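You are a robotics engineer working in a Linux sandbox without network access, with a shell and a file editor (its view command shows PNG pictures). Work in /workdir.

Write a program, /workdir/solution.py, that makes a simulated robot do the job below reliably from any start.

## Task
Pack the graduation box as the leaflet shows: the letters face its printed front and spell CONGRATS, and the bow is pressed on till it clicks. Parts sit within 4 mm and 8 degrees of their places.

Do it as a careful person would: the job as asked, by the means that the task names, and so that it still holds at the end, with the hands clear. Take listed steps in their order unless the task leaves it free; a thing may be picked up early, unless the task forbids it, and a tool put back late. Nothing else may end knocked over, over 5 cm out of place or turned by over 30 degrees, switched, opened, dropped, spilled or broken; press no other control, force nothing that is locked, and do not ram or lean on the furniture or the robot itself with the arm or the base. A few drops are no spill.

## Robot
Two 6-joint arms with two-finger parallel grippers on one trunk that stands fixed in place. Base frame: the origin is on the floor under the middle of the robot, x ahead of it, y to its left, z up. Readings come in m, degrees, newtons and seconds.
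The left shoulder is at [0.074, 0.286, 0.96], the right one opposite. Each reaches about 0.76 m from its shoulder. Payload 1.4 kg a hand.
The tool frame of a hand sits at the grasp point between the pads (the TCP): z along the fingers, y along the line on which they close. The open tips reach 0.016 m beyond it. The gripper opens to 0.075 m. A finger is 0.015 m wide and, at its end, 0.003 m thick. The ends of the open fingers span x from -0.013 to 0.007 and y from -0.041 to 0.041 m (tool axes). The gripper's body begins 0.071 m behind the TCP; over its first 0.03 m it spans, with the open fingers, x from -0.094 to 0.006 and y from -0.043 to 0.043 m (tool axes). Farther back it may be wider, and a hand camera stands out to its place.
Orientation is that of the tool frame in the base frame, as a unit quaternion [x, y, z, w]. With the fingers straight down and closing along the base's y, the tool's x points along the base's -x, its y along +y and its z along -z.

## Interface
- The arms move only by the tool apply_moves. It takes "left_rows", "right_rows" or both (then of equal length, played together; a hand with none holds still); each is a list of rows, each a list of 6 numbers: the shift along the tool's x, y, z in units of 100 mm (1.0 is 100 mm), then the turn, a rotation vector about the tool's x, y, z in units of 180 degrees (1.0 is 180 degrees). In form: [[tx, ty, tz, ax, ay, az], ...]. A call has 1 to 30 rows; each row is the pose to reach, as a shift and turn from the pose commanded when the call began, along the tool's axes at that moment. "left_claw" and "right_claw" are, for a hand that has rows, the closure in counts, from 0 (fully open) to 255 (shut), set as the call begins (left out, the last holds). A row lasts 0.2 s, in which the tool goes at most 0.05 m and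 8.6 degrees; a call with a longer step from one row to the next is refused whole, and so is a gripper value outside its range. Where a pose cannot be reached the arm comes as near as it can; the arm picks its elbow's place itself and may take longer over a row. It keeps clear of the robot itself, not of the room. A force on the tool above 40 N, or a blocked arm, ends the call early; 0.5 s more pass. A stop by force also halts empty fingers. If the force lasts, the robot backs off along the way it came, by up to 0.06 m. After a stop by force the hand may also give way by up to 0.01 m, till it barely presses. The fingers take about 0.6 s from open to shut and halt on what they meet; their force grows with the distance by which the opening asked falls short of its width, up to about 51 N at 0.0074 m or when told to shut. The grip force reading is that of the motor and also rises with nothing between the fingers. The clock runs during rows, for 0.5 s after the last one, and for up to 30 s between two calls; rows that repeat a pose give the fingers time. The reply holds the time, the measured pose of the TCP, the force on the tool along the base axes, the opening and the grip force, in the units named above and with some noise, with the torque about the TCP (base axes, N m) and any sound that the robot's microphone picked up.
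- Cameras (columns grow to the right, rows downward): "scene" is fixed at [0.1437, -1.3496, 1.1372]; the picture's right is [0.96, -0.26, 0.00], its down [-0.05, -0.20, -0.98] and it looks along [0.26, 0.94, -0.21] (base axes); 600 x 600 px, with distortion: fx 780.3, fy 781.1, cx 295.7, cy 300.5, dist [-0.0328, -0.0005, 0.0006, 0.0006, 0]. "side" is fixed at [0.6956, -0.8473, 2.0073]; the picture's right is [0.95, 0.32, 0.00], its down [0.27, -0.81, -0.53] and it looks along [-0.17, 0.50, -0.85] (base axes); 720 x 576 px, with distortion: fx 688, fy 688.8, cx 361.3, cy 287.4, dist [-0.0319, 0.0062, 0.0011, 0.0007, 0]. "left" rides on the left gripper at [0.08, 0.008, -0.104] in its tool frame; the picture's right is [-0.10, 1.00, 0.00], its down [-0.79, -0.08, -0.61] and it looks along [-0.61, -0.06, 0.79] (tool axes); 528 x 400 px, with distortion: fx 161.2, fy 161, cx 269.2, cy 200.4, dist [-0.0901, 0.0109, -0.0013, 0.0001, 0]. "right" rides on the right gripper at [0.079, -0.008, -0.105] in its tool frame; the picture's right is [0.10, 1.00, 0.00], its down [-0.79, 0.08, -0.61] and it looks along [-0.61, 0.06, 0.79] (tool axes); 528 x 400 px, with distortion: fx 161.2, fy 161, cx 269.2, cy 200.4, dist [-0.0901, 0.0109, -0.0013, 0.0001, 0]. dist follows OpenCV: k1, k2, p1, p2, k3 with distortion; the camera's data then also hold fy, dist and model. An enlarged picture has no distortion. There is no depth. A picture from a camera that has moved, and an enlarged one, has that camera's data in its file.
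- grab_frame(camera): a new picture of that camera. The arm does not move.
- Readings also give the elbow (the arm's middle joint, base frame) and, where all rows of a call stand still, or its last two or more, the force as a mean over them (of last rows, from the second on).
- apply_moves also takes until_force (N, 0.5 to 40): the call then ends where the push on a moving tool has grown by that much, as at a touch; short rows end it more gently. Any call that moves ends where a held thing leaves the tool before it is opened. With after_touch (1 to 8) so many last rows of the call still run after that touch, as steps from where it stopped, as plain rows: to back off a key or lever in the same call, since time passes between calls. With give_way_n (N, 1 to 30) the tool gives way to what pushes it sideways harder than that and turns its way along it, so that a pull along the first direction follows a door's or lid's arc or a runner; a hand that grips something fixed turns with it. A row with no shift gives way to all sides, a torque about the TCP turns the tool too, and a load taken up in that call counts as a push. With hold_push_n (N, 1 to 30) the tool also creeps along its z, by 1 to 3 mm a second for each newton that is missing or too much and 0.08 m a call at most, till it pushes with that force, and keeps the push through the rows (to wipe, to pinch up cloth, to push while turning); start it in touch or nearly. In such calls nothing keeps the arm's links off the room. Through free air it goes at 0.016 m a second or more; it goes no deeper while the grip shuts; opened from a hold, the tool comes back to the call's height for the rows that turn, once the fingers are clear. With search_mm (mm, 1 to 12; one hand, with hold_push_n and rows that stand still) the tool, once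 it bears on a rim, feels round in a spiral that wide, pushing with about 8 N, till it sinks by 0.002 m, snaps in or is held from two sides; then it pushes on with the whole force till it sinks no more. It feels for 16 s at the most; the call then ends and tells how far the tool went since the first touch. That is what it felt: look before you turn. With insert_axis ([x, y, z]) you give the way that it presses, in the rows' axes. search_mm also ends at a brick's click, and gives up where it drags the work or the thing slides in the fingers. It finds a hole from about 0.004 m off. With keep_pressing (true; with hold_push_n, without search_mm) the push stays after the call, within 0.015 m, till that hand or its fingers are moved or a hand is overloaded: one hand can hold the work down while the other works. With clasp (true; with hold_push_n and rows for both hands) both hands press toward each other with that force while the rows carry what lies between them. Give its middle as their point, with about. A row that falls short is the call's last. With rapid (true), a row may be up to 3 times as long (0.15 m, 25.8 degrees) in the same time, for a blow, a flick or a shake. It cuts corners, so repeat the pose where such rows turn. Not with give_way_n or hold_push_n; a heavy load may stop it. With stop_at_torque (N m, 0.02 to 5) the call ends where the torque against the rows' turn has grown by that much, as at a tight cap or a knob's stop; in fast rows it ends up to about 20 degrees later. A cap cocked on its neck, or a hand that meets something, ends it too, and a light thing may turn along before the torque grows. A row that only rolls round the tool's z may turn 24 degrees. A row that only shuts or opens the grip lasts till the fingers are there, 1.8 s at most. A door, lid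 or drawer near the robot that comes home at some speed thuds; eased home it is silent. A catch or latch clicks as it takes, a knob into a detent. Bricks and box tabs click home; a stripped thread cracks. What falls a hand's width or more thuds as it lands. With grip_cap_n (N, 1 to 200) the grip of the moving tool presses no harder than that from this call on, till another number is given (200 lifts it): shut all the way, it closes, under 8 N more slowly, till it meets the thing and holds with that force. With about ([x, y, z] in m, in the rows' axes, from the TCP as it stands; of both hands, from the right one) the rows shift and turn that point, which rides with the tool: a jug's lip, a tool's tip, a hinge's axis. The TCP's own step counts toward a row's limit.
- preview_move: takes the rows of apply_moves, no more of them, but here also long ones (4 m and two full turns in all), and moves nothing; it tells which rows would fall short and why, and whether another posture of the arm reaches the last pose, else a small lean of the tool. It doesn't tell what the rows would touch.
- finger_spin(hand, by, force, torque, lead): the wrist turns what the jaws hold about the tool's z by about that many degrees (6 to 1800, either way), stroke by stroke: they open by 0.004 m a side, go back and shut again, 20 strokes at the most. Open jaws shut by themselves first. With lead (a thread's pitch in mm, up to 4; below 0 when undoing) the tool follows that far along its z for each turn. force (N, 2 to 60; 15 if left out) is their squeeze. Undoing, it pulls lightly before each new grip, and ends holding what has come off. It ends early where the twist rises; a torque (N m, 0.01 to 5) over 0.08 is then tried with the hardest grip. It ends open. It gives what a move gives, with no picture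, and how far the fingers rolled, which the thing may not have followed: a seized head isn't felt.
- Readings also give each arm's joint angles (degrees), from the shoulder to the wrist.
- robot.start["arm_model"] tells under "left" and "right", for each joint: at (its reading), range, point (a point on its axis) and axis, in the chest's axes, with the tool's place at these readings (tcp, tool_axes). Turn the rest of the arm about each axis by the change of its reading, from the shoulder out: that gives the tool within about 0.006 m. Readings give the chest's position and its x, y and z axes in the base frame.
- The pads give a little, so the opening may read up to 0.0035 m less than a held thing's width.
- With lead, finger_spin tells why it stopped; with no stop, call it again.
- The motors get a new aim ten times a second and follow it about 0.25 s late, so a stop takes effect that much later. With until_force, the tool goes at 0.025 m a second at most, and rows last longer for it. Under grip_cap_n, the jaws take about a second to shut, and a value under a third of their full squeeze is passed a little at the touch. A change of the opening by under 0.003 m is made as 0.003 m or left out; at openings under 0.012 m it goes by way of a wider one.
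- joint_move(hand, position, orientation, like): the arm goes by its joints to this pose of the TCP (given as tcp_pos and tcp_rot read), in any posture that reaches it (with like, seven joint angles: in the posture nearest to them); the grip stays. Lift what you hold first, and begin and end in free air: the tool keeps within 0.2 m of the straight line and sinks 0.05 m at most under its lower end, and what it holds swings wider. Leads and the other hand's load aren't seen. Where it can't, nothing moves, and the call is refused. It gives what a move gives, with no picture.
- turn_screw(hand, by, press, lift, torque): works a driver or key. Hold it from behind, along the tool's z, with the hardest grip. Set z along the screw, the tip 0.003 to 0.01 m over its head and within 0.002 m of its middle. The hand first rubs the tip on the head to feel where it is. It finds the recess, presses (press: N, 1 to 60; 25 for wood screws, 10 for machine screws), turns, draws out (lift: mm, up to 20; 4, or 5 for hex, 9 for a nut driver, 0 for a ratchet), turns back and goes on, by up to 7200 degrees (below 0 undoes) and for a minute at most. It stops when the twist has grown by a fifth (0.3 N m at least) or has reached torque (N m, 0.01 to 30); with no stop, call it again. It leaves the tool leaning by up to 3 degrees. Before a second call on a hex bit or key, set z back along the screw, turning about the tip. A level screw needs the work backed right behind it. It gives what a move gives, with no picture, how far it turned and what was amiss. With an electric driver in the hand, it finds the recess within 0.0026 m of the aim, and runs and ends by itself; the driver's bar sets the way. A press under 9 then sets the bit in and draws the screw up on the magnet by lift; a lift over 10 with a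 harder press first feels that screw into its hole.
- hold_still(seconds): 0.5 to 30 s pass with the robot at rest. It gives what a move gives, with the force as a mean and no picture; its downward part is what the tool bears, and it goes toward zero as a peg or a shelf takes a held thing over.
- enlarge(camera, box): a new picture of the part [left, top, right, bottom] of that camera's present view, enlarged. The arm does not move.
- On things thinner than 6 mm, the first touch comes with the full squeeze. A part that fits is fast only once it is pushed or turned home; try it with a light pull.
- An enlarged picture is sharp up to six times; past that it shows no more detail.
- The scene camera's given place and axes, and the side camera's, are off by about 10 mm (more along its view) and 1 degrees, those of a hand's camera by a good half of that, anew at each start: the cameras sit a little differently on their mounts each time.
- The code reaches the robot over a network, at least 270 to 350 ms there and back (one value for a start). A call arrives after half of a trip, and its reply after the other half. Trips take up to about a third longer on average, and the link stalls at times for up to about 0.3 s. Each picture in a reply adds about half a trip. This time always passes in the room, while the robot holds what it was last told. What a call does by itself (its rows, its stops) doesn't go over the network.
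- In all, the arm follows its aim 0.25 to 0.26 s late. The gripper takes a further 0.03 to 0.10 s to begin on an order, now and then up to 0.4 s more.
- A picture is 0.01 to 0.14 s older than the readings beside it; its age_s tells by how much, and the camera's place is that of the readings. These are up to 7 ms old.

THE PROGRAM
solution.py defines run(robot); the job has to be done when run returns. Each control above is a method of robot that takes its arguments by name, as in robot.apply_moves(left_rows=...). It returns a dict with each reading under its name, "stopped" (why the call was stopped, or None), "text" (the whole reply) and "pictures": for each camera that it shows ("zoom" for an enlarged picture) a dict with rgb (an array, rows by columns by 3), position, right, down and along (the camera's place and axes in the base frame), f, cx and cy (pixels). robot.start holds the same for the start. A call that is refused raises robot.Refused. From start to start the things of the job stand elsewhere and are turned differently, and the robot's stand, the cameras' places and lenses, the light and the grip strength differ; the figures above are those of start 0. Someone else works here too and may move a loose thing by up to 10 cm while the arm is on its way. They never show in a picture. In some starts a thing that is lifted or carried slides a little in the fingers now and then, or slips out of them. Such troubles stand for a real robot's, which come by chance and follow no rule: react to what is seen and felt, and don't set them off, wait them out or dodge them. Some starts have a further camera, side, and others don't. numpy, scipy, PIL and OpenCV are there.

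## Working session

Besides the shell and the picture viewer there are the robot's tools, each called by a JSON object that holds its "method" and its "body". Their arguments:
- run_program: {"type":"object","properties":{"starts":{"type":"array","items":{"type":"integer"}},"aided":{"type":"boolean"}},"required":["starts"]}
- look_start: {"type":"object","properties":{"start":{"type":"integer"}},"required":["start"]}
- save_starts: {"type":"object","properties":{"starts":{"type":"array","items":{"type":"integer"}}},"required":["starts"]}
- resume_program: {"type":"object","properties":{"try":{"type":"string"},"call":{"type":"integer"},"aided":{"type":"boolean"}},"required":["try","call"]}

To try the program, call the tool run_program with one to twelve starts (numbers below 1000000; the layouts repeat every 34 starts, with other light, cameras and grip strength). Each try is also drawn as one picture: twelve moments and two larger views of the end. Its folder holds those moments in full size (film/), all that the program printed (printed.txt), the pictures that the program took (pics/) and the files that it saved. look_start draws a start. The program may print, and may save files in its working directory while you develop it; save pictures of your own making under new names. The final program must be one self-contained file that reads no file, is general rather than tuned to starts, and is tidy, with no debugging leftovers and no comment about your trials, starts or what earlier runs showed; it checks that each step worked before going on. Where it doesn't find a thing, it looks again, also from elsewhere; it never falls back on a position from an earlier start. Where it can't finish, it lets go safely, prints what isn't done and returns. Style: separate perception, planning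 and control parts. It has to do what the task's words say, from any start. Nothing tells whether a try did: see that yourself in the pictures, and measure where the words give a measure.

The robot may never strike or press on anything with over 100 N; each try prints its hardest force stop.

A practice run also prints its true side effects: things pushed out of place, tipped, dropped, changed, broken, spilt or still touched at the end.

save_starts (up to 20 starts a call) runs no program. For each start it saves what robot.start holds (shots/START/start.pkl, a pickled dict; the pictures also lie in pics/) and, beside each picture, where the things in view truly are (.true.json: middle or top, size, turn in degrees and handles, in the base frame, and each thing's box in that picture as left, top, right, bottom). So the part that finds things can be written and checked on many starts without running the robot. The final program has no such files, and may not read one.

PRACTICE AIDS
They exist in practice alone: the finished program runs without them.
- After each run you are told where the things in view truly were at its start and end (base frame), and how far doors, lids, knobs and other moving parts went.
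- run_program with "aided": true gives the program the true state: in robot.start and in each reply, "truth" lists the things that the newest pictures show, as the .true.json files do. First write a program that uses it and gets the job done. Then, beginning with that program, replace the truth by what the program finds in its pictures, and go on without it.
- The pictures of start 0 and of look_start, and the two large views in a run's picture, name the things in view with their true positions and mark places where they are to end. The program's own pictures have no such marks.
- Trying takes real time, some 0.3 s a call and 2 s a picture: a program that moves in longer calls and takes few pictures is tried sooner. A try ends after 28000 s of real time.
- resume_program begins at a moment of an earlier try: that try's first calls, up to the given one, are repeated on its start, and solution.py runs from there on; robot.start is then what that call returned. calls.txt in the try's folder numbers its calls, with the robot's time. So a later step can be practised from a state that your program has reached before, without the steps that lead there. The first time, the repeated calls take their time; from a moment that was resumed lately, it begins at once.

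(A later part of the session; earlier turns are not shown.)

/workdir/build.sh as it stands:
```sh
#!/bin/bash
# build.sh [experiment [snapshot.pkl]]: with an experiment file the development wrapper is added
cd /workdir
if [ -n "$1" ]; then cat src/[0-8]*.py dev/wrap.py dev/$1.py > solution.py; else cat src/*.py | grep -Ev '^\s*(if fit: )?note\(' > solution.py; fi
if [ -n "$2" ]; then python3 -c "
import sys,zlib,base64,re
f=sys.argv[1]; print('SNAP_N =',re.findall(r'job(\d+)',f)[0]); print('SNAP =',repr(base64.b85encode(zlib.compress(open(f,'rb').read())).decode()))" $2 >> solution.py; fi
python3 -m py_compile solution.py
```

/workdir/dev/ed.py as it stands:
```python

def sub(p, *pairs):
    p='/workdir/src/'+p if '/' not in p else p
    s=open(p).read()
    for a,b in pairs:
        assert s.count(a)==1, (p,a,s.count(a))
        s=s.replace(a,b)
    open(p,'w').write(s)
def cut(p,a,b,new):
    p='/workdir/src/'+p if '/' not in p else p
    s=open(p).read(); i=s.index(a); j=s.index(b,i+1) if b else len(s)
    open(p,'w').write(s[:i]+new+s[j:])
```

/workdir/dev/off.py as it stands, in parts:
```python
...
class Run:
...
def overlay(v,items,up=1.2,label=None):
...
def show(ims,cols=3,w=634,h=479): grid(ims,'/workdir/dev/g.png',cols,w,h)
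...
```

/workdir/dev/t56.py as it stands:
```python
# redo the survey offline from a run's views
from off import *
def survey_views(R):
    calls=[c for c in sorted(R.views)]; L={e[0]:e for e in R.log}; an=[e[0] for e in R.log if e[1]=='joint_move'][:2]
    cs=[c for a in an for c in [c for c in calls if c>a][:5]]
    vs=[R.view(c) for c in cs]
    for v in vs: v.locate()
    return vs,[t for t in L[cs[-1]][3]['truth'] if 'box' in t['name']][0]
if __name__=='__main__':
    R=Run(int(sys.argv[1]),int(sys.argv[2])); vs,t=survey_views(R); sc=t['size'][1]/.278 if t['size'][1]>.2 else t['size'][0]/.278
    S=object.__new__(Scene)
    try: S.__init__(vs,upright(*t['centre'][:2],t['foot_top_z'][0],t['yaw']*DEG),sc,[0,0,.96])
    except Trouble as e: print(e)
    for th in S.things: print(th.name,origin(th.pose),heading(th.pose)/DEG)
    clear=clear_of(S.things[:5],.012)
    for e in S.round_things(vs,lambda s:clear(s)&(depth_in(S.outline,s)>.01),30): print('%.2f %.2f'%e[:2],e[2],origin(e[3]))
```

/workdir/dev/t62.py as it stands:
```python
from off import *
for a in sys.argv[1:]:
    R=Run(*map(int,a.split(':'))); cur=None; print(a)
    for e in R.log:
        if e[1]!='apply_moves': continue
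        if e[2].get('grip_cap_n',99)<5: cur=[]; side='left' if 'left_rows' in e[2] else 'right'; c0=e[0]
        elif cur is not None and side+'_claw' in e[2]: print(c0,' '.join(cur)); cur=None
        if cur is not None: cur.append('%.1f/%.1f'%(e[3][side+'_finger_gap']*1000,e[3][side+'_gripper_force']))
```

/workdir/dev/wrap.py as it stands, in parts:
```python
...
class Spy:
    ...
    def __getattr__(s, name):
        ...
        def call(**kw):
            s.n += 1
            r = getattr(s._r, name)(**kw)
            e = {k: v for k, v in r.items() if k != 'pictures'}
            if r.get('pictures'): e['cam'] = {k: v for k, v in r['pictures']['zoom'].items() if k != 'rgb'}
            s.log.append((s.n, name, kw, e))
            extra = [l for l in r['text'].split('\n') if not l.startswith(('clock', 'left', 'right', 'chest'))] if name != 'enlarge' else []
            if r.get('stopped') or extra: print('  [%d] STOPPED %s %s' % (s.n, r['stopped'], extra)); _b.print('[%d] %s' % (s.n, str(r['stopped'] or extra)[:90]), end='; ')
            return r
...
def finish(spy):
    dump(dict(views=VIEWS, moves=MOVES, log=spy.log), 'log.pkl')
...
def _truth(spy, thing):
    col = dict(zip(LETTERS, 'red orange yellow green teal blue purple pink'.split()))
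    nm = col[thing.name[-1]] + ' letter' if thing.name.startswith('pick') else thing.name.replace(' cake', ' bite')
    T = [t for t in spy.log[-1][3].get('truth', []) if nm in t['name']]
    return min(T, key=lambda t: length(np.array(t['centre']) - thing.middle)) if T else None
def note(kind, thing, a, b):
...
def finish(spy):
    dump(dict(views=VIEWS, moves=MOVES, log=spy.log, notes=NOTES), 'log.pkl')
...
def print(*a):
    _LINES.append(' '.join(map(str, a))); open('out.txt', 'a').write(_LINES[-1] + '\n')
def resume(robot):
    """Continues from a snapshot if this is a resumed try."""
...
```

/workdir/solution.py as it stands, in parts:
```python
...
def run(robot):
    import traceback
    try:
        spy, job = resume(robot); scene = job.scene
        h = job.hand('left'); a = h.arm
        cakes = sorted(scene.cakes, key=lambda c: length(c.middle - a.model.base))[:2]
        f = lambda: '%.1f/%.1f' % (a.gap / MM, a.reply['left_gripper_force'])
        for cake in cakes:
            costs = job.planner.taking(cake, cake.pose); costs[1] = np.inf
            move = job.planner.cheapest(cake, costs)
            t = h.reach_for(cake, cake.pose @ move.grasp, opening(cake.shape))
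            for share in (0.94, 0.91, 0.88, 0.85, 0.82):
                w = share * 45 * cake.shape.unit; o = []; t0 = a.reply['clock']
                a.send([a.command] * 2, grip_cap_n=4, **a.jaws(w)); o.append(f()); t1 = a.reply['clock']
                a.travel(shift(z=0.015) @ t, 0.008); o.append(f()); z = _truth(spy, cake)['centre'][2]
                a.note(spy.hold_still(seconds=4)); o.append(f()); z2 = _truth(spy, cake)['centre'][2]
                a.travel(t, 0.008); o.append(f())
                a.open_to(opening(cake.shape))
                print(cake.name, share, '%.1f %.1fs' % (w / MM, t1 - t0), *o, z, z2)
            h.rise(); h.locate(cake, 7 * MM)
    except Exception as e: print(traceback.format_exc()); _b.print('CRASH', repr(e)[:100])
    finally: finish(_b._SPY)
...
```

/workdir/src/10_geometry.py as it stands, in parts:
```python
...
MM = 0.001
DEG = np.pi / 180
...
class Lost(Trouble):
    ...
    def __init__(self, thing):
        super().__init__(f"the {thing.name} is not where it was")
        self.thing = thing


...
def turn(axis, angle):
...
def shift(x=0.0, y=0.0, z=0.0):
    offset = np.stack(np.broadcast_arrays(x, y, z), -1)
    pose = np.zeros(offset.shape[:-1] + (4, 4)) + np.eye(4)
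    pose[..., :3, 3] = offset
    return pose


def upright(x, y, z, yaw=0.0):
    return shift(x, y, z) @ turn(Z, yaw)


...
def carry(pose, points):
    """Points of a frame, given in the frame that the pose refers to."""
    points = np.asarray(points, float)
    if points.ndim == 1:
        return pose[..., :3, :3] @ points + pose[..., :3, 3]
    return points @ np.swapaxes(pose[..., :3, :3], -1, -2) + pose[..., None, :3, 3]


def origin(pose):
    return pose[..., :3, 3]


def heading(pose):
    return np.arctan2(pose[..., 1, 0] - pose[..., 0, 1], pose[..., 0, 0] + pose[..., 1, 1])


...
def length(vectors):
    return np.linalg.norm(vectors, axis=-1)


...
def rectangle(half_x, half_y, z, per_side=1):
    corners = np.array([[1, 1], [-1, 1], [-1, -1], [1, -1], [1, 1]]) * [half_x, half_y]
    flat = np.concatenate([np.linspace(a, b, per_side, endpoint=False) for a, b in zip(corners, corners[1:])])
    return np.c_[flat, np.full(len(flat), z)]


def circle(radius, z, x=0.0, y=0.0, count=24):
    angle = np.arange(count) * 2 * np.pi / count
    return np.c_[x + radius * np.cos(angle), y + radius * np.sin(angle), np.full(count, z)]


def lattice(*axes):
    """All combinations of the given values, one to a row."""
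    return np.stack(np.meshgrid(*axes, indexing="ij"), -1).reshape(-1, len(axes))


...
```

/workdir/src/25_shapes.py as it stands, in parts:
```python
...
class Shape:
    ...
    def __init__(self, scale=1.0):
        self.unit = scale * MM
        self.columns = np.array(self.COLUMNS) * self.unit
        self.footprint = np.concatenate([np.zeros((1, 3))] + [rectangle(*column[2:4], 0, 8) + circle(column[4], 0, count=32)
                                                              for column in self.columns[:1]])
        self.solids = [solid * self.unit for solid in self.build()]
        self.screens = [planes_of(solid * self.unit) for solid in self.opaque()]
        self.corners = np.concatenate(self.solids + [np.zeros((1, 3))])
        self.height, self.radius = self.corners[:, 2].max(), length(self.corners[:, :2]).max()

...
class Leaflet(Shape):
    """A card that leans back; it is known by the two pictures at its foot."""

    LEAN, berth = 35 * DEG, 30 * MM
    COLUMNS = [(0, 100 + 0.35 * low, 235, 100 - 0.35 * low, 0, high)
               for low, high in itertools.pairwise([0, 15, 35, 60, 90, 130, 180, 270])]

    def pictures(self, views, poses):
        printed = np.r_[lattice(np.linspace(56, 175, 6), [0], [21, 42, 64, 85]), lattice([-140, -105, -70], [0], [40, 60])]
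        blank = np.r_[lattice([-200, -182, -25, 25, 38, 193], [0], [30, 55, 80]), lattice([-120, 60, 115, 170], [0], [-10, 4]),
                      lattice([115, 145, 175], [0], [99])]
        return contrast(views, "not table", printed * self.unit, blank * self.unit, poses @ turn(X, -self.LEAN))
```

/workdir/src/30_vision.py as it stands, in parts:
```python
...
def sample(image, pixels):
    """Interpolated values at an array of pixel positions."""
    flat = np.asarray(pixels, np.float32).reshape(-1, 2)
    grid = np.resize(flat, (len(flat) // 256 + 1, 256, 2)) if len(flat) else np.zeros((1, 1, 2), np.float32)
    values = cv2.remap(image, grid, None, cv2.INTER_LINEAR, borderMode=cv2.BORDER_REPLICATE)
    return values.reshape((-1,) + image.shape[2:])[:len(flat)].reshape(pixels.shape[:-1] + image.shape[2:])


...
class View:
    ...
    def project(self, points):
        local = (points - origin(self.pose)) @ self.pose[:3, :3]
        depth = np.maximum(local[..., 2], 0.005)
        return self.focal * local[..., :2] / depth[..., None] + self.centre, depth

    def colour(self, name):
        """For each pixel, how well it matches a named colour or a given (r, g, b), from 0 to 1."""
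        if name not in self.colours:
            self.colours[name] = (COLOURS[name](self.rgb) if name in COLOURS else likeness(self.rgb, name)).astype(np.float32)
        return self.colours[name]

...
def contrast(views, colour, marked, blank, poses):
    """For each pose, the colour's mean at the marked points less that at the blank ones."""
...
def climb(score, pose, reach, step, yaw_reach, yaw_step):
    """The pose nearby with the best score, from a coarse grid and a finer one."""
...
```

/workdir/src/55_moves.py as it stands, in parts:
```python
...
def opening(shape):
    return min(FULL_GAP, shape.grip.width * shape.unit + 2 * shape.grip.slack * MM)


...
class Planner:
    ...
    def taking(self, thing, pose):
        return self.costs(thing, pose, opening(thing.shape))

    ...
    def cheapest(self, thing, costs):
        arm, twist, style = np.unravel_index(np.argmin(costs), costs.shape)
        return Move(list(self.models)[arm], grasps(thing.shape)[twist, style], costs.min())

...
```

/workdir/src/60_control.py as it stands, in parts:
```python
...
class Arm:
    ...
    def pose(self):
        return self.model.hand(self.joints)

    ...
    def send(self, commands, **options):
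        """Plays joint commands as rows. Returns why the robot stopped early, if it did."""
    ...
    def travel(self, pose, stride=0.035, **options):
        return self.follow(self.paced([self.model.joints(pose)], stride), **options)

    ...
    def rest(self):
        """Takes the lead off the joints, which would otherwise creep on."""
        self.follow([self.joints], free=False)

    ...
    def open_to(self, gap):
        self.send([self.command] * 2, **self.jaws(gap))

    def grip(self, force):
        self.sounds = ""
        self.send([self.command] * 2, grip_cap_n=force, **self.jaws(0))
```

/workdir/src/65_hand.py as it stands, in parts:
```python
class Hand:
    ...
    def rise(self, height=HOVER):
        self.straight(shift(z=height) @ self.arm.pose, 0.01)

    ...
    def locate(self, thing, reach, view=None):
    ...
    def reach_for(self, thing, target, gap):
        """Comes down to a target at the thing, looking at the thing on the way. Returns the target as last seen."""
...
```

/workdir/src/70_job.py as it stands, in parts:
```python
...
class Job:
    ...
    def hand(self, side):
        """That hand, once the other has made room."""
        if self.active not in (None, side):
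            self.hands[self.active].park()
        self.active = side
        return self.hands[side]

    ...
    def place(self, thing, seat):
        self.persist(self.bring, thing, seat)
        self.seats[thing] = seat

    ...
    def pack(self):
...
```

```bash
cd /workdir; cut -c1-120 runs/039_start3/out.txt | grep -v "down"
```

```text
[86] locate  lemon cake sup 0.89 n 226 d  -0.8   0.8   1.5 |   0.0  -0.2   0.6 | truth  -5.4   1.3   4.6 yaw -22.4
[88] locate  lemon cake sup 0.89 n 262 d   0.4   0.8  -0.7 |   0.0  -0.1   0.1 | truth  -4.9   2.1   3.9 yaw -22.3
[92] locate  lemon cake sup 0.84 n 243 d  -0.2  -0.3  -0.8 |   0.1   0.2   0.1 | truth  -5.0   1.8   3.1 yaw -22.2
lemon cake 0.94 39.7 3.2s 38.5/1.7 38.5/1.6 38.5/0.7 38.5/1.8 0.765 0.765
  [98] STOPPED stopped in row 2 (left hand): the held thing left the tool; the commanded pose is now the measured one ['
lemon cake 0.91 38.5 2.5s 36.2/2.5 38.6/0.8 38.6/1.4 38.6/0.8 0.765 0.765
  [103] STOPPED stopped in row 2 (left hand): the held thing left the tool; the commanded pose is now the measured one [
lemon cake 0.88 37.2 2.6s 35.6/3.8 35.6/3.9 35.6/2.9 35.6/3.5 0.768 0.768
  [109] STOPPED stopped in row 1 (left hand): the held thing left the tool; the commanded pose is now the measured one [
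lemon cake 0.85 35.9 2.6s 35.6/3.6 35.6/3.5 35.6/3.5 35.6/2.9 0.75 0.75
lemon cake 0.82 34.7 2.6s 36.4/2.1 36.4/2.4 36.4/2.7 36.4/2.7 0.763 0.763
[119] locate  lemon cake sup 0.87 n 269 d  -4.5   0.5   0.3 |  -0.0  -0.1   0.6 | truth  -5.6   1.3   3.4 yaw 22.4
[122] locate  lemon cake sup 0.88 n 255 d  -1.0  -0.1   2.3 |   0.1  -0.2  -0.1 | truth  -6.9   1.1   5.5 yaw -22.1
[124] locate  lemon cake sup 0.88 n 261 d   0.1   0.4  -0.7 |   0.0  -0.1  -0.0 | truth  -6.9   1.5   4.9 yaw -22.1
[128] locate  lemon cake sup 0.86 n 243 d   0.4  -0.1  -0.4 |   0.0   0.2  -0.0 | truth  -6.4   1.4   4.5 yaw -22.1
lemon cake 0.94 39.7 3.3s 38.8/2.0 38.8/1.2 38.8/1.1 38.8/0.6 0.766 0.766
  [134] STOPPED stopped in row 2 (left hand): the held thing left the tool; the commanded pose is now the measured one [
lemon cake 0.91 38.5 3.4s 38.8/0.0 38.9/0.3 38.9/0.5 38.9/0.5 0.769 0.769
  [139] STOPPED stopped in row 2 (left hand): the held thing left the tool; the commanded pose is now the measured one [
lemon cake 0.88 37.2 2.5s 36.5/1.1 36.5/0.8 36.5/0.8 36.5/1.7 0.766 0.766
  [145] STOPPED stopped in row 1 (left hand): the held thing left the tool; the commanded pose is now the measured one [
lemon cake 0.85 35.9 2.8s 35.0/10.0 36.6/0.1 36.1/1.1 36.1/1.4 0.75 0.75
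  [149] STOPPED stopped in row 2 (left hand): the held thing left the tool; the commanded pose is now the measured one [
lemon cake 0.82 34.7 2.9s 32.2/4.0 34.9/2.2 34.8/1.6 34.8/1.6 0.759 0.759
[155] locate  lemon cake sup 0.73 n 255 d   6.6   2.7  -2.7 |   0.1  -0.3   0.2 | truth  -4.9   1.1   1.8 yaw -21.9
```

```bash
cd /workdir && sed -i "s/_b.print('\[%d\] %s' % (s.n, str(r\['stopped'\] or extra)\[:90\]), end='; ')/_b.print('[%d] %s' % (s.n, str(r['stopped'] or extra).split(': ')[-1][:22]), end='; ')/; s/print('  \[%d\] STOPPED %s %s' % (s.n, r\['stopped'\], extra))/print('  [%d] STOPPED %s' % (s.n, [x[:70] for x in extra]))/" dev/wrap.py && cat > dev/x9.py <<'E'
def run(robot):
    import traceback
    try:
        spy, job = resume(robot); scene = job.scene
        h = job.hand('left'); a = h.arm
        f = lambda: '%.1f/%.1f' % (a.gap / MM, a.reply['left_gripper_force']) + ('!' if a.reply['stopped'] else '')
        for cake, back in zip([job.cakes[i] for i in (4, 0, 1, 2)], (2, 1.2, None, 0.4)):
            costs = job.planner.taking(cake, cake.pose); costs[1] = np.inf
            move = job.planner.cheapest(cake, costs)
            for dy in (4, -4, 5):
                t = h.reach_for(cake, cake.pose @ move.grasp, opening(cake.shape)); o = []
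                a.grip(4); o.append(f())
                a.rest(); o.append(f())
                if back: a.open_to(a.gap - back * MM); o.append(f())
                t = a.pose
                a.travel(shift(z=0.005) @ t, 0.008, free=False); o.append(f())
                a.travel(shift(z=-0.002) @ t @ shift(y=dy * MM), 0.008, free=False); o.append(f()); F = a.reply['left_force']
                a.rest(); o.append(f())
                a.note(spy.hold_still(seconds=2)); o.append(f())
                a.open_to(opening(cake.shape))
                print('>>', cake.name, back, dy, *o, F, _truth(spy, scene.box)['centre'])
                h.rise(); h.locate(cake, 7 * MM)
    except Exception as e: print(traceback.format_exc()); _b.print('CRASH', repr(e)[:100])
    finally: finish(_b._SPY)
E
./build.sh x9 runs/038_start3/job299.pkl
```

```text
(no output)
```

{"method": "resume_program", "body": {"try": "038_start3", "call": 299, "aided": true}}

```text
start 3: the program ran to its end; ended at 569 s after 0 calls; force stops 0; side effects: none; picture: runs/040_start3/film.png
truly, at the start (base frame, m): graduation gift box middle [0.538, -0.024, 0.742], turned -86.0 degrees; card insert middle [0.673, -0.426, 0.747], turned -149.0 degrees; chocolate bite cake middle [0.688, 0.021, 0.75], turned -100.0 degrees; lemon bite cake middle [0.378, 0.496, 0.75], turned -88.0 degrees; red velvet bite cake middle [0.362, 0.048, 0.75], turned 63.0 degrees; lemon bite cake middle [0.683, 0.132, 0.75], turned 96.0 degrees; lemon bite cake middle [0.418, 0.285, 0.75], turned -112.0 degrees; red velvet bite cake middle [0.431, 0.378, 0.75], turned 80.0 degrees; lemon bite cake middle [0.449, 0.163, 0.75], turned 138.0 degrees; chocolate bite cake middle [0.556, 0.197, 0.75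], turned 13.0 degrees; red letter pick middle [0.384, -0.328, 0.761], turned -92.0 degrees; orange letter pick middle [0.433, -0.378, 0.761], turned -92.0 degrees; yellow letter pick middle [0.389, -0.231, 0.761], turned -92.0 degrees; green letter pick middle [0.437, -0.281, 0.761], turned -92.0 degrees; teal letter pick middle [0.382, -0.376, 0.761], turned -92.0 degrees; blue letter pick middle [0.438, -0.232, 0.761], turned -92.0 degrees
truly, at the end (base frame, m): graduation gift box middle [0.538, -0.024, 0.742], turned -86.0 degrees; card insert middle [0.524, -0.51, 0.747], turned -120.0 degrees; chocolate bite cake middle [0.688, 0.021, 0.75], turned -100.0 degrees; lemon bite cake middle [0.502, 0.056, 0.753], turned -155.0 degrees; red velvet bite cake middle [0.572, -0.056, 0.753], turned 12.0 degrees; lemon bite cake middle [0.683, 0.132, 0.75], turned 96.0 degrees; lemon bite cake middle [0.578, -0.115, 0.753], turned -154.0 degrees; red velvet bite cake middle [0.431, 0.378, 0.75], turned 80.0 degrees; lemon bite cake middle [0.57, 0.004, 0.753], turned 111.0 degrees; chocolate bite cake middle [0.546, 0.207, 0.75], turned 5.0 degrees; red letter pick middle [0.384, -0.328, 0.761], turned -92.0 degrees; orange letter pick middle [0.433, -0.378, 0.761], turned -92.0 degrees; yellow letter pick middle [0.389, -0.231, 0.761], turned -92.0 degrees; green letter pick middle [0.437, -0.281, 0.761], turned -92.0 degrees; teal letter pick middle [0.382, -0.376, 0.761], turned -92.0 degrees; blue letter pick middle [0.438, -0.232, 0.761], turned -92.0 degrees
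CRASH IndexError('list index out of range')
```

```bash
cd /workdir; grep ">>" runs/040_start3/out.txt
```

```text
(no output)
```

```bash
cd /workdir && python3 - <<'E'
s=open('dev/x9.py').read()
s=s.replace("        h = job.hand('left'); a = h.arm\n","""        place = job.place
        def place2(*a):
            if len(job.cakes) == 5: raise KeyError
            place(*a)
        Job.place = staticmethod(place2)
        try: job.pack()
        except KeyError: pass
        h = job.hand('left'); a = h.arm
""")
open('dev/x9.py','w').write(s)
E
./build.sh x9
```

```text
(no output)
```

{"method": "run_program", "body": {"starts": [37], "aided": true}}

```text
start 37: the program ran to its end; ended at 875 s after 484 calls; force stops 0; side effects: grad cake broken; grad cake broken; grad insert is still touched; grad box is still touched; grad cake does not stay where it was left; picture: runs/041_start37/film.png
truly, at the start (base frame, m): graduation gift box middle [0.538, -0.024, 0.742], turned -86.0 degrees; card insert middle [0.673, -0.426, 0.747], turned -149.0 degrees; chocolate bite cake middle [0.688, 0.021, 0.75], turned -100.0 degrees; lemon bite cake middle [0.378, 0.496, 0.75], turned -88.0 degrees; red velvet bite cake middle [0.362, 0.048, 0.75], turned 63.0 degrees; lemon bite cake middle [0.683, 0.132, 0.75], turned 96.0 degrees; lemon bite cake middle [0.418, 0.285, 0.75], turned -112.0 degrees; red velvet bite cake middle [0.431, 0.378, 0.75], turned 80.0 degrees; lemon bite cake middle [0.449, 0.163, 0.75], turned 138.0 degrees; chocolate bite cake middle [0.556, 0.197, 0.75], turned 13.0 degrees; red letter pick middle [0.384, -0.328, 0.761], turned -92.0 degrees; orange letter pick middle [0.433, -0.378, 0.761], turned -92.0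 degrees; yellow letter pick middle [0.389, -0.231, 0.761], turned -92.0 degrees; green letter pick middle [0.437, -0.281, 0.761], turned -92.0 degrees; teal letter pick middle [0.382, -0.376, 0.761], turned -92.0 degrees; blue letter pick middle [0.438, -0.232, 0.761], turned -92.0 degrees
truly, at the end (base frame, m): graduation gift box middle [0.446, -0.017, 0.769], turned -78.0 degrees; card insert middle [0.445, -0.019, 0.779], turned -78.0 degrees; chocolate bite cake middle [0.688, 0.021, 0.75], turned -100.0 degrees; lemon bite cake middle [0.395, 0.061, 0.784], turned -146.0 degrees; red velvet bite cake middle [0.406, 0.206, 0.75], turned 52.0 degrees; lemon bite cake middle [0.683, 0.132, 0.75], turned 96.0 degrees; lemon bite cake middle [0.494, -0.096, 0.777], turned -157.0 degrees; red velvet bite cake middle [0.483, -0.04, 0.779], turned 34.0 degrees; lemon bite cake middle [0.472, 0.016, 0.781], turned 80.0 degrees; chocolate bite cake middle [0.458, 0.074, 0.783], turned -13.0 degrees; red letter pick middle [0.384, -0.328, 0.761], turned -92.0 degrees; orange letter pick middle [0.433, -0.378, 0.761], turned -92.0 degrees; yellow letter pick middle [0.389, -0.231, 0.761], turned -92.0 degrees; green letter pick middle [0.437, -0.281, 0.761], turned -92.0 degrees; teal letter pick middle [0.382, -0.376, 0.761], turned -92.0 degrees; blue letter pick middle [0.438, -0.232, 0.761], turned -92.0 degrees
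[88] lost red velvet cake; [425] the held thing left th; CRASH Lost('the lemon cake is not where it was')
```

```bash
cd /workdir; grep ">>" runs/041_start37/out.txt; cd dev; python3 t62.py 41:37 | head -7
```

```text
>> lemon cake 2 4 35.8/2.9 35.8/2.6 35.8/2.6 35.8/2.7 35.8/2.4 35.8/3.0 35.8/3.1 [-0.8, -0.3, 2.4] [0.442, -0.024, 0.742]
>> lemon cake 2 -4 35.8/3.0 35.8/2.9 35.8/2.3 35.8/2.9 35.8/3.3 35.8/3.0 35.8/3.0 [-0.2, 0.9, 1.4] [0.442, -0.024, 0.742]
>> lemon cake 2 5 36.4/3.0 28.5/12.8 29.3/7.1 29.3/6.7 29.3/7.3 29.3/6.9 29.3/6.2 [0.8, -0.1, 3.7] [0.442, -0.024, 0.742]
>> chocolate cake 1.2 4 35.4/3.8 35.2/3.1 35.2/3.2 35.2/3.4 35.4/3.2 35.4/3.4 35.4/3.2 [-1.3, -0.5, 3.2] [0.442, -0.024, 0.742]
>> chocolate cake 1.2 -4 35.4/3.0 35.4/2.8 35.4/2.8 35.4/3.3 35.4/3.1 35.4/2.9 35.4/3.9 [0.6, 0.9, 2.8] [0.442, -0.024, 0.742]
>> chocolate cake 1.2 5 36.4/3.4 36.4/2.9 36.4/2.6 36.4/2.3 35.2/2.3! 35.5/3.7 35.5/2.8 [-1.4, -0.5, 1.7] [0.442, -0.024, 0.742]
>> lemon cake None 4 36.4/3.6 36.2/3.1 36.2/3.1 31.2/9.4 29.8/6.0 29.8/6.2 [-1.7, 1.5, 1.8] [0.451, -0.021, 0.742]
>> lemon cake None -4 32.9/3.5 32.5/2.5 32.5/2.3 32.5/3.1 32.5/2.7 32.5/2.6 [0.8, 0.0, 4.8] [0.452, -0.022, 0.742]
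>> lemon cake None 5 31.3/4.7 31.0/4.1 31.0/3.8 31.0/4.3 31.0/4.4 31.0/4.2 [-2.7, 2.0, 0.4] [0.451, -0.023, 0.742]
41:37
100 36.3/2.6 36.3/1.7 36.3/2.6 36.3/2.7 36.3/2.7 36.3/2.8 36.3/2.3 36.3/2.3
190 35.4/3.3 35.2/3.3 35.2/3.3 35.2/3.1 35.2/2.9 35.2/3.0 35.2/3.0 35.4/3.3
215 35.4/3.0 35.4/3.7 35.4/3.4 35.4/3.1 35.4/3.5 35.4/3.3 35.4/3.0 35.4/3.0 35.4/3.5 35.4/3.7 35.4/3.5 35.4/3.2 35.4/3.0 35.4/3.3
250 36.2/3.1 36.2/2.8 36.2/2.2 36.2/2.8 36.2/2.4 36.2/2.5 36.2/2.5 36.2/2.8
275 35.2/3.5 35.2/3.5 35.2/3.7 35.2/3.6 35.2/3.0 35.2/3.5 35.2/3.6 35.2/3.2
301 36.2/3.2 36.2/2.5 36.2/2.7 36.2/2.5 36.2/2.4 36.2/2.9 36.2/2.0 36.2/2.9
```

```bash
cd /workdir && cat > dev/x9.py <<'E'
def run(robot):
    import traceback
    try:
        spy, job = resume(robot); scene = job.scene; P = _b.print; _b.print = lambda *a, **k: 0
        h = job.hand('left'); a = h.arm
        cakes = sorted(scene.cakes, key=lambda c: length(c.middle - a.model.base))
        f = lambda: '%.1f/%.1f' % (a.gap / MM, a.reply['left_gripper_force']) + ('!' if a.reply['stopped'] else '')
        W = 44.8 * scene.scale
        modes = [(200, [W - 5.5]), (200, [W + 1, W - 2.3, W - 5.6]), (4, [W - 6]), (2, [0, None]), (1, [0, None]), (8, [W - 5.5])]
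        for cake, (cap, steps) in zip(cakes, modes):
            costs = job.planner.taking(cake, cake.pose); costs[1] = np.inf
            move = job.planner.cheapest(cake, costs)
            t = h.reach_for(cake, cake.pose @ move.grasp, opening(cake.shape)); out = []
            for k in range(10):
                a.send([a.command] * 2, grip_cap_n=cap); o = []
                for w in steps:
                    a.open_to(a.gap - 2 * MM if w is None else w * MM); o.append(f())
                a.send([a.command] * 4); o.append(f())
                a.open_to(opening(cake.shape)); out.append(' '.join(o[-3:]))
            print('>>', cap, steps, ' | '.join(out))
            h.rise()
            try: h.locate(cake, 7 * MM)
            except Lost: pass
    except Exception as e: print(traceback.format_exc()); P('CRASH', repr(e)[:100])
    finally: finish(_b._SPY); _b.print = P
E
./build.sh x9 runs/038_start3/job84.pkl
```

```text
(no output)
```

{"method": "resume_program", "body": {"try": "038_start3", "call": 84, "aided": true}}

```text
start 3: the program ran to its end; ended at 722 s after 345 calls; force stops 0; side effects: grad cake broken; picture: runs/042_start3/film.png
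truly, at the start (base frame, m): graduation gift box middle [0.538, -0.024, 0.742], turned -86.0 degrees; card insert middle [0.673, -0.426, 0.747], turned -149.0 degrees; chocolate bite cake middle [0.688, 0.021, 0.75], turned -100.0 degrees; lemon bite cake middle [0.378, 0.496, 0.75], turned -88.0 degrees; red velvet bite cake middle [0.362, 0.048, 0.75], turned 63.0 degrees; lemon bite cake middle [0.683, 0.132, 0.75], turned 96.0 degrees; lemon bite cake middle [0.418, 0.285, 0.75], turned -112.0 degrees; red velvet bite cake middle [0.431, 0.378, 0.75], turned 80.0 degrees; lemon bite cake middle [0.449, 0.163, 0.75], turned 138.0 degrees; chocolate bite cake middle [0.556, 0.197, 0.75], turned 13.0 degrees; red letter pick middle [0.384, -0.328, 0.761], turned -92.0 degrees; orange letter pick middle [0.433, -0.378, 0.761], turned -92.0 degrees; yellow letter pick middle [0.389, -0.231, 0.761], turned -92.0 degrees; green letter pick middle [0.437, -0.281, 0.761], turned -92.0 degrees; teal letter pick middle [0.382, -0.376, 0.761], turned -92.0 degrees; blue letter pick middle [0.438, -0.232, 0.761], turned -92.0 degrees
truly, at the end (base frame, m): graduation gift box middle [0.538, -0.024, 0.742], turned -86.0 degrees; card insert middle [0.673, -0.426, 0.747], turned -149.0 degrees; chocolate bite cake middle [0.688, 0.021, 0.75], turned -100.0 degrees; lemon bite cake middle [0.377, 0.498, 0.75], turned -88.0 degrees; red velvet bite cake middle [0.362, 0.047, 0.75], turned 70.0 degrees; lemon bite cake middle [0.683, 0.132, 0.75], turned 96.0 degrees; lemon bite cake middle [0.418, 0.287, 0.75], turned -112.0 degrees; red velvet bite cake middle [0.431, 0.377, 0.75], turned 80.0 degrees; lemon bite cake middle [0.449, 0.163, 0.75], turned 138.0 degrees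; chocolate bite cake middle [0.556, 0.198, 0.75], turned 13.0 degrees; red letter pick middle [0.384, -0.328, 0.761], turned -92.0 degrees; orange letter pick middle [0.433, -0.378, 0.761], turned -92.0 degrees; yellow letter pick middle [0.389, -0.231, 0.761], turned -92.0 degrees; green letter pick middle [0.437, -0.281, 0.761], turned -92.0 degrees; teal letter pick middle [0.382, -0.376, 0.761], turned -92.0 degrees; blue letter pick middle [0.438, -0.232, 0.761], turned -92.0 degrees
```

```bash
cd /workdir; grep -A1 ">>" runs/042_start3/out.txt
```

```text
>> 200 [np.float64(36.571039613611475)] 36.5/2.1! 36.5/2.6 | 37.0/1.7 37.0/1.9 | 36.1/0.1! 36.2/0.4 | 36.5/0.8! 36.4/1.0 | 36.6/0.6 36.6/0.7! | 35.0/1.8! 35.0/1.2 | 36.2/1.0! 36.2/1.0 | 36.4/0.9! 36.4/0.7 | 36.5/1.1! 36.5/0.5 | 36.6/0.3 36.6/0.3
[134] locate  lemon cake sup 0.54 n 261 d   3.4   1.2  -4.7 |   0.2  -0.3   0.1 | truth  -1.7   1.0  -1.7 yaw -22.1
--
>> 200 [np.float64(43.071039613611475), np.float64(39.77103961361148), np.float64(36.471039613611474)] 39.8/0.7! 35.4/3.6! 35.5/3.7 | 39.6/0.0! 35.3/3.7! 35.4/3.8 | 39.5/1.0! 36.5/2.9! 36.5/2.4 | 39.7/0.5! 35.3/3.4! 35.4/3.7 | 39.6/0.4! 36.1/2.8! 36.1/3.0 | 38.2/1.9 35.8/3.5 35.8/3.5 | 39.2/0.5! 36.5/1.9! 36.5/2.1 | 39.6/0.4 36.0/2.1! 36.1/2.8 | 37.8/1.2 36.2/1.9! 36.2/1.9 | 39.4/0.4! 35.9/3.0! 35.9/2.4
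[205] locate  lemon cake sup 0.84 n 264 d  -0.6   1.0  -0.8 |   0.1  -0.2  -0.1 | truth  -6.3   0.3   3.4 yaw -22.3
--
>> 4 [np.float64(36.071039613611475)] 36.2/4.1 36.1/2.1! | 36.1/3.7 35.9/3.2! | 35.9/3.7 35.8/3.2! | 35.8/2.8! 35.8/3.3 | 36.6/2.8 36.5/2.4 | 36.7/3.3 36.5/2.4 | 36.2/3.4 36.2/2.8! | 35.4/3.2! 35.4/3.6 | 36.2/2.3 36.2/2.9! | 36.1/3.4 36.0/2.5!
[256] locate  red velvet sup 0.87 n 267 d  -0.5  -0.8   0.6 |  -0.0  -0.2   0.0 | truth  -6.3   1.3   4.0 yaw -21.8
--
>> 2 [0, None] 37.8/15.4 34.8/4.9 34.8/5.5 | 37.4/2.3 37.4/2.9 37.4/2.2 | 38.8/1.5 35.4/4.3! 35.5/3.9 | 34.9/4.3 34.9/4.7 34.9/4.7 | 37.4/2.3 37.4/2.0 37.4/2.2 | 36.2/3.4 36.2/2.7 36.2/3.0 | 36.1/3.5 35.9/3.6 35.9/2.9 | 35.8/3.3 35.8/3.5 35.8/3.3 | 36.5/3.2 36.5/2.7 36.5/2.8 | 34.6/4.7 34.6/4.9 34.6/4.8
[317] locate  red velvet sup 0.89 n 265 d  -1.0  -0.9   0.7 |   0.0   0.0   6.9 | truth  -3.4   2.2   3.1 yaw -22.4
--
>> 1 [0, None] 38.8/1.6 38.8/0.9 38.8/1.2 | 39.1/0.9 39.1/0.8 39.1/0.6 | 37.6/2.1 37.4/1.8 37.4/1.9 | 39.7/0.5 39.7/0.5 39.7/1.2 | 39.8/1.1 39.8/0.8 39.8/0.8 | 39.0/0.2 39.0/0.6 39.0/0.7 | 39.2/1.3 39.2/1.3 39.2/1.0 | 39.4/1.1 39.4/0.7 39.4/0.8 | 38.8/1.2 38.8/1.1 38.8/1.4 | 39.8/0.7 39.8/1.0 39.8/0.3
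[378] locate  lemon cake sup 0.86 n 265 d  -0.4   0.7   0.8 |  -0.1   0.0  -0.0 | truth  -4.8   3.2   3.7 yaw -22.1
--
>> 8 [np.float64(36.571039613611475)] 36.4/2.3! 36.4/2.3 | 36.0/5.4 35.5/3.5! | 35.5/3.6! 35.5/2.4 | 35.5/2.7! 35.5/3.5 | 35.5/3.3! 35.5/3.1 | 36.8/2.6 36.8/2.7 | 35.3/3.8! 35.3/4.1 | 36.7/2.0 36.7/2.7 | 35.9/2.5! 35.9/3.1 | 35.4/3.4! 35.4/3.3
[429] locate  chocolate  sup 0.85 n 227 d   0.2   0.3   0.9 |   0.1   0.2   0.6 | truth  -3.1   2.3   3.0 yaw -22.1
```

```bash
cd /workdir/dev; cat > t63.py <<'E'
from t56 import *
ims=[]
for a in sys.argv[1:]:
    R=Run(*map(int,a.split(':'))); vs,t=survey_views(R); sc=max(t['size'])/.278
    S=object.__new__(Scene); Leaflet.least_score=0
    S.__init__(vs,upright(*t['centre'][:2],t['foot_top_z'][0],t['yaw']*DEG),sc,[0,0,.96])
    L=S.leaflet; print(a,L.shape.pictures(vs,L.pose),origin(L.pose),heading(L.pose)/DEG,[round(float(L.shape.pictures([v],L.pose)),2) for v in vs])
    pts=np.r_[lattice(np.linspace(56, 175, 6), [0], [21, 42, 64, 85]), lattice([-140, -105, -70], [0], [40, 60])]*L.shape.unit
    if not ims: ims=[overlay(vs[i],[(pts,L.pose@turn(X,-L.shape.LEAN))],.9) for i in (1,2,5,7)]
show(ims,4,475,360)
E
python3 t63.py 38:1 38:0 38:3 38:4 41:37
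```

```text
38:1 0.36155554247192623 [0.945 0.104 0.737] -108.0 [0.0, 0.0, 0.36, -0.0, 0.0, 0.28, 0.0, 0.0, 0.0, 0.0]
38:0 0.6095945397526589 [0.733 0.073 0.737] -88.0 [0.47, 0.0, 0.43, 0.25, -0.0, 0.54, 0.0, 0.53, 0.0, 0.0]
38:3 0.5760765627979831 [0.742 0.031 0.731] -94.0 [0.27, 0.0, 0.38, 0.42, 0.0, 0.55, 0.0, 0.47, 0.0, 0.0]
38:4 0.6618965490540462 [ 0.719 -0.123  0.735] -98.0 [0.14, 0.0, 0.09, 0.0, 0.0, 0.61, 0.32, 0.6, 0.0, 0.0]
41:37 0.6556840818273968 [0.748 0.031 0.731] -88.0 [0.37, 0.0, 0.49, 0.42, 0.0, 0.57, 0.0, 0.54, 0.0, 0.0]
```

View /workdir/dev/g.png

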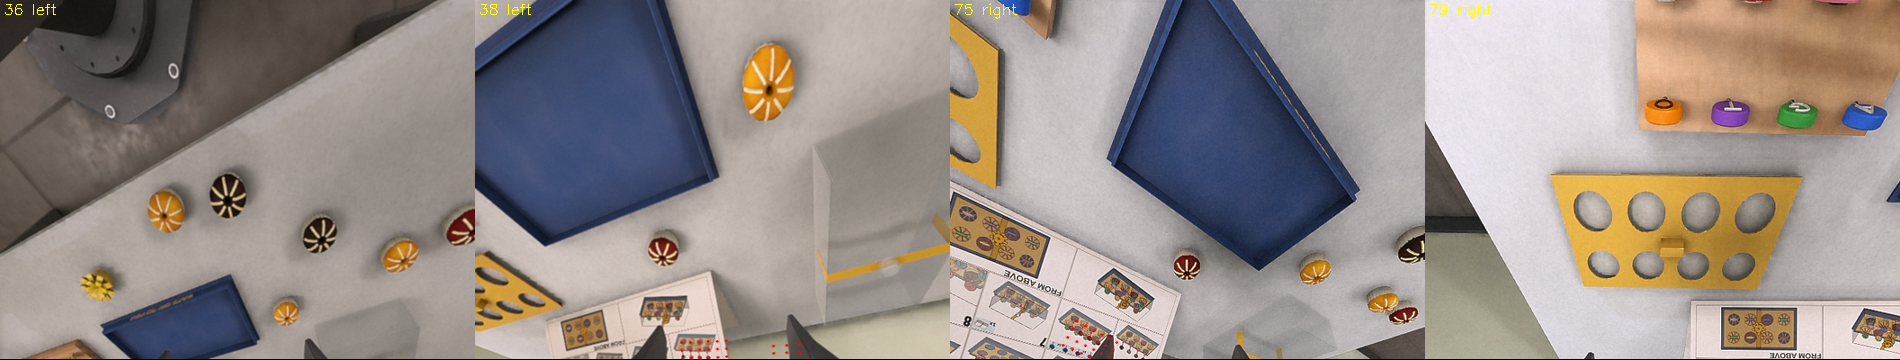

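```bash
cd /workdir/dev; cat > t64.py <<'E'
from t56 import *
ims=[]
for a in sys.argv[1:]:
    R=Run(*map(int,a.split(':'))); vs,t=survey_views(R); sc=max(t['size'])/.278
    sh=Leaflet(sc); f=lambda p: sh.pictures(vs,p); t0=time.time()
    p=climb(f,upright(t['centre'][0]+.22,t['centre'][1],t['foot_top_z'][0],-np.pi/2),0.18,0.015,18*DEG,6*DEG); s0=f(p)
    for k in range(3): p=climb(f,p,.012,.004,4*DEG,2*DEG)
    print(a,sc,s0,f(p),origin(p),heading(p)/DEG,time.time()-t0)
    g=lattice(np.arange(130,-30,-1.),np.arange(-260,260,1.)); P=carry(p@turn(X,-sh.LEAN),np.c_[g[:,1],0*g[:,0],g[:,0]]*sh.unit)
    v=vs[5]; im=sample(v.raw,v.project(P)[0]).reshape(160,520,3).copy(); m=(sample(v.colour('not table'),v.project(P)[0]).reshape(160,520,1)*np.ones(3)*255).astype(np.uint8)
    for x,_,z in np.r_[lattice(np.linspace(56, 175, 6), [0], [21, 42, 64, 85]), lattice([-140, -105, -70], [0], [40, 60])]: cv2.circle(m,(int(x+260),int(130-z)),2,(0,0,255),-1)
    for x,_,z in np.r_[lattice([-200, -182, -25, 25, 38, 193], [0], [30, 55, 80]), lattice([-120, 60, 115, 170], [0], [-10, 4]),lattice([115, 145, 175], [0], [99])]: cv2.circle(m,(int(x+260),int(130-z)),2,(0,200,0),-1)
    ims+=[im,m]
show(ims,2,650,200)
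E
python3 t64.py 38:1 38:0 38:3 38:4
```

```text
38:1 0.9784172661870504 0.6481084464416397 0.6498821215040382 [ 0.713 -0.109  0.737] -84.0 0.4072549343109131
38:0 0.9964028776978417 0.6095945397526589 0.6200385474061691 [0.734 0.072 0.737] -88.66666666666667 0.3719973564147949
38:3 0.9460431654676259 0.5760765627979831 0.5868362760704375 [0.742 0.03  0.731] -94.66666666666666 0.34850478172302246
38:4 0.9604316546762589 0.6618965490540462 0.6674450961026278 [ 0.72  -0.124  0.735] -98.0 0.35454845428466797
```

View /workdir/dev/g.png

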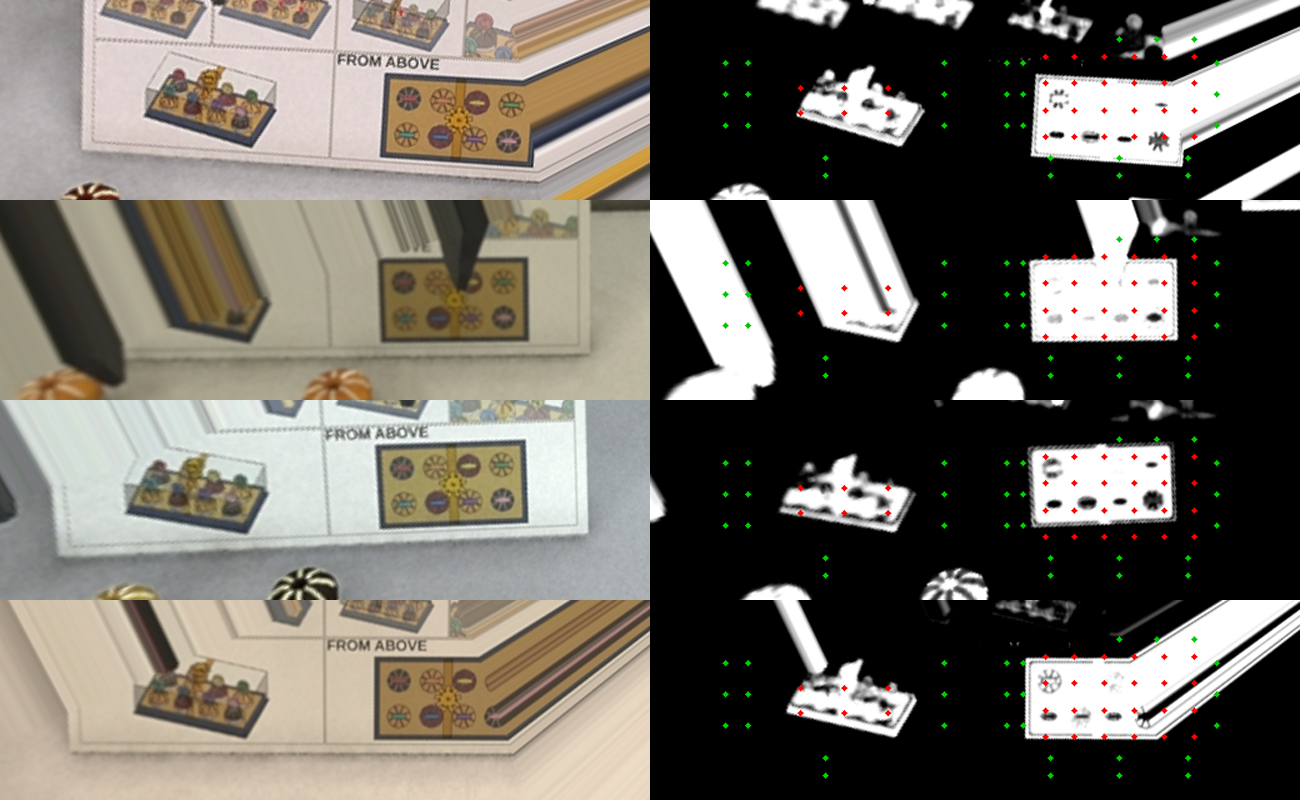

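```bash
cd /workdir/dev; python3 - <<'E'
from ed import *
cut('25_shapes.py','        printed = np.r_','        return contrast(views, "not table", printed','''        printed = np.r_[lattice(np.linspace(48, 154, 6), [0], [15, 34, 54, 73]), lattice([-130, -100, -70], [0], [32, 46])]
        blank = np.r_[lattice([-185, -168, -30, 20, 36, 167, 185], [0], [20, 45, 70]), lattice([-120, 50, 100, 150], [0], [-10, 3]),
                      lattice([110, 130, 150], [0], [85]), lattice([-130, -115], [0], [16])]
''')
sub('25_shapes.py',("100 + 0.35 * low, 235,","100 + 0.35 * low, 222,"),("LEAN, berth = 35 * DEG, 30 * MM","LEAN, berth, least_score = 35 * DEG, 30 * MM, 0.5"),
("""[rectangle(*column[2:4], 0, 8) + circle(column[4], 0, count=32)
                                                              for column in self.columns[:1]])""","""[rectangle(half_x, half_y, 0, 8) + circle(rounding, 0, x, y, 32)
                                                              for x, y, half_x, half_y, rounding, _ in self.columns[:1]])"""))
E
python3 t63.py 38:1 38:0 38:3 38:4 41:37 37:0 31:2 31:12 | cut -c1-70
```

```text
38:1 0.7417533272894743 [ 0.719 -0.109  0.737] -88.0 [0.35, 0.0, 0.64,
38:0 0.7490477118048224 [0.743 0.058 0.737] -88.0 [0.64, 0.0, 0.73, 0.
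38:3 0.7564716137821254 [0.763 0.032 0.731] -90.0 [0.3, 0.0, 0.55, 0.4
38:4 0.840115603278665 [ 0.734 -0.12   0.735] -98.0 [0.14, 0.0, 0.0, 0
41:37 0.8162618688634925 [0.763 0.031 0.731] -90.0 [0.49, 0.0, 0.58, 0
37:0 0.7298843176018195 [0.743 0.058 0.737] -85.99999999999999 [0.62, 
31:2 0.7787663778181999 [ 0.824 -0.033  0.738] -94.0 [0.42, 0.0, 0.6, 
31:12 0.7689952385134814 [ 0.653 -0.095  0.74 ] -90.0 [0.35, 0.0, 0.12
```

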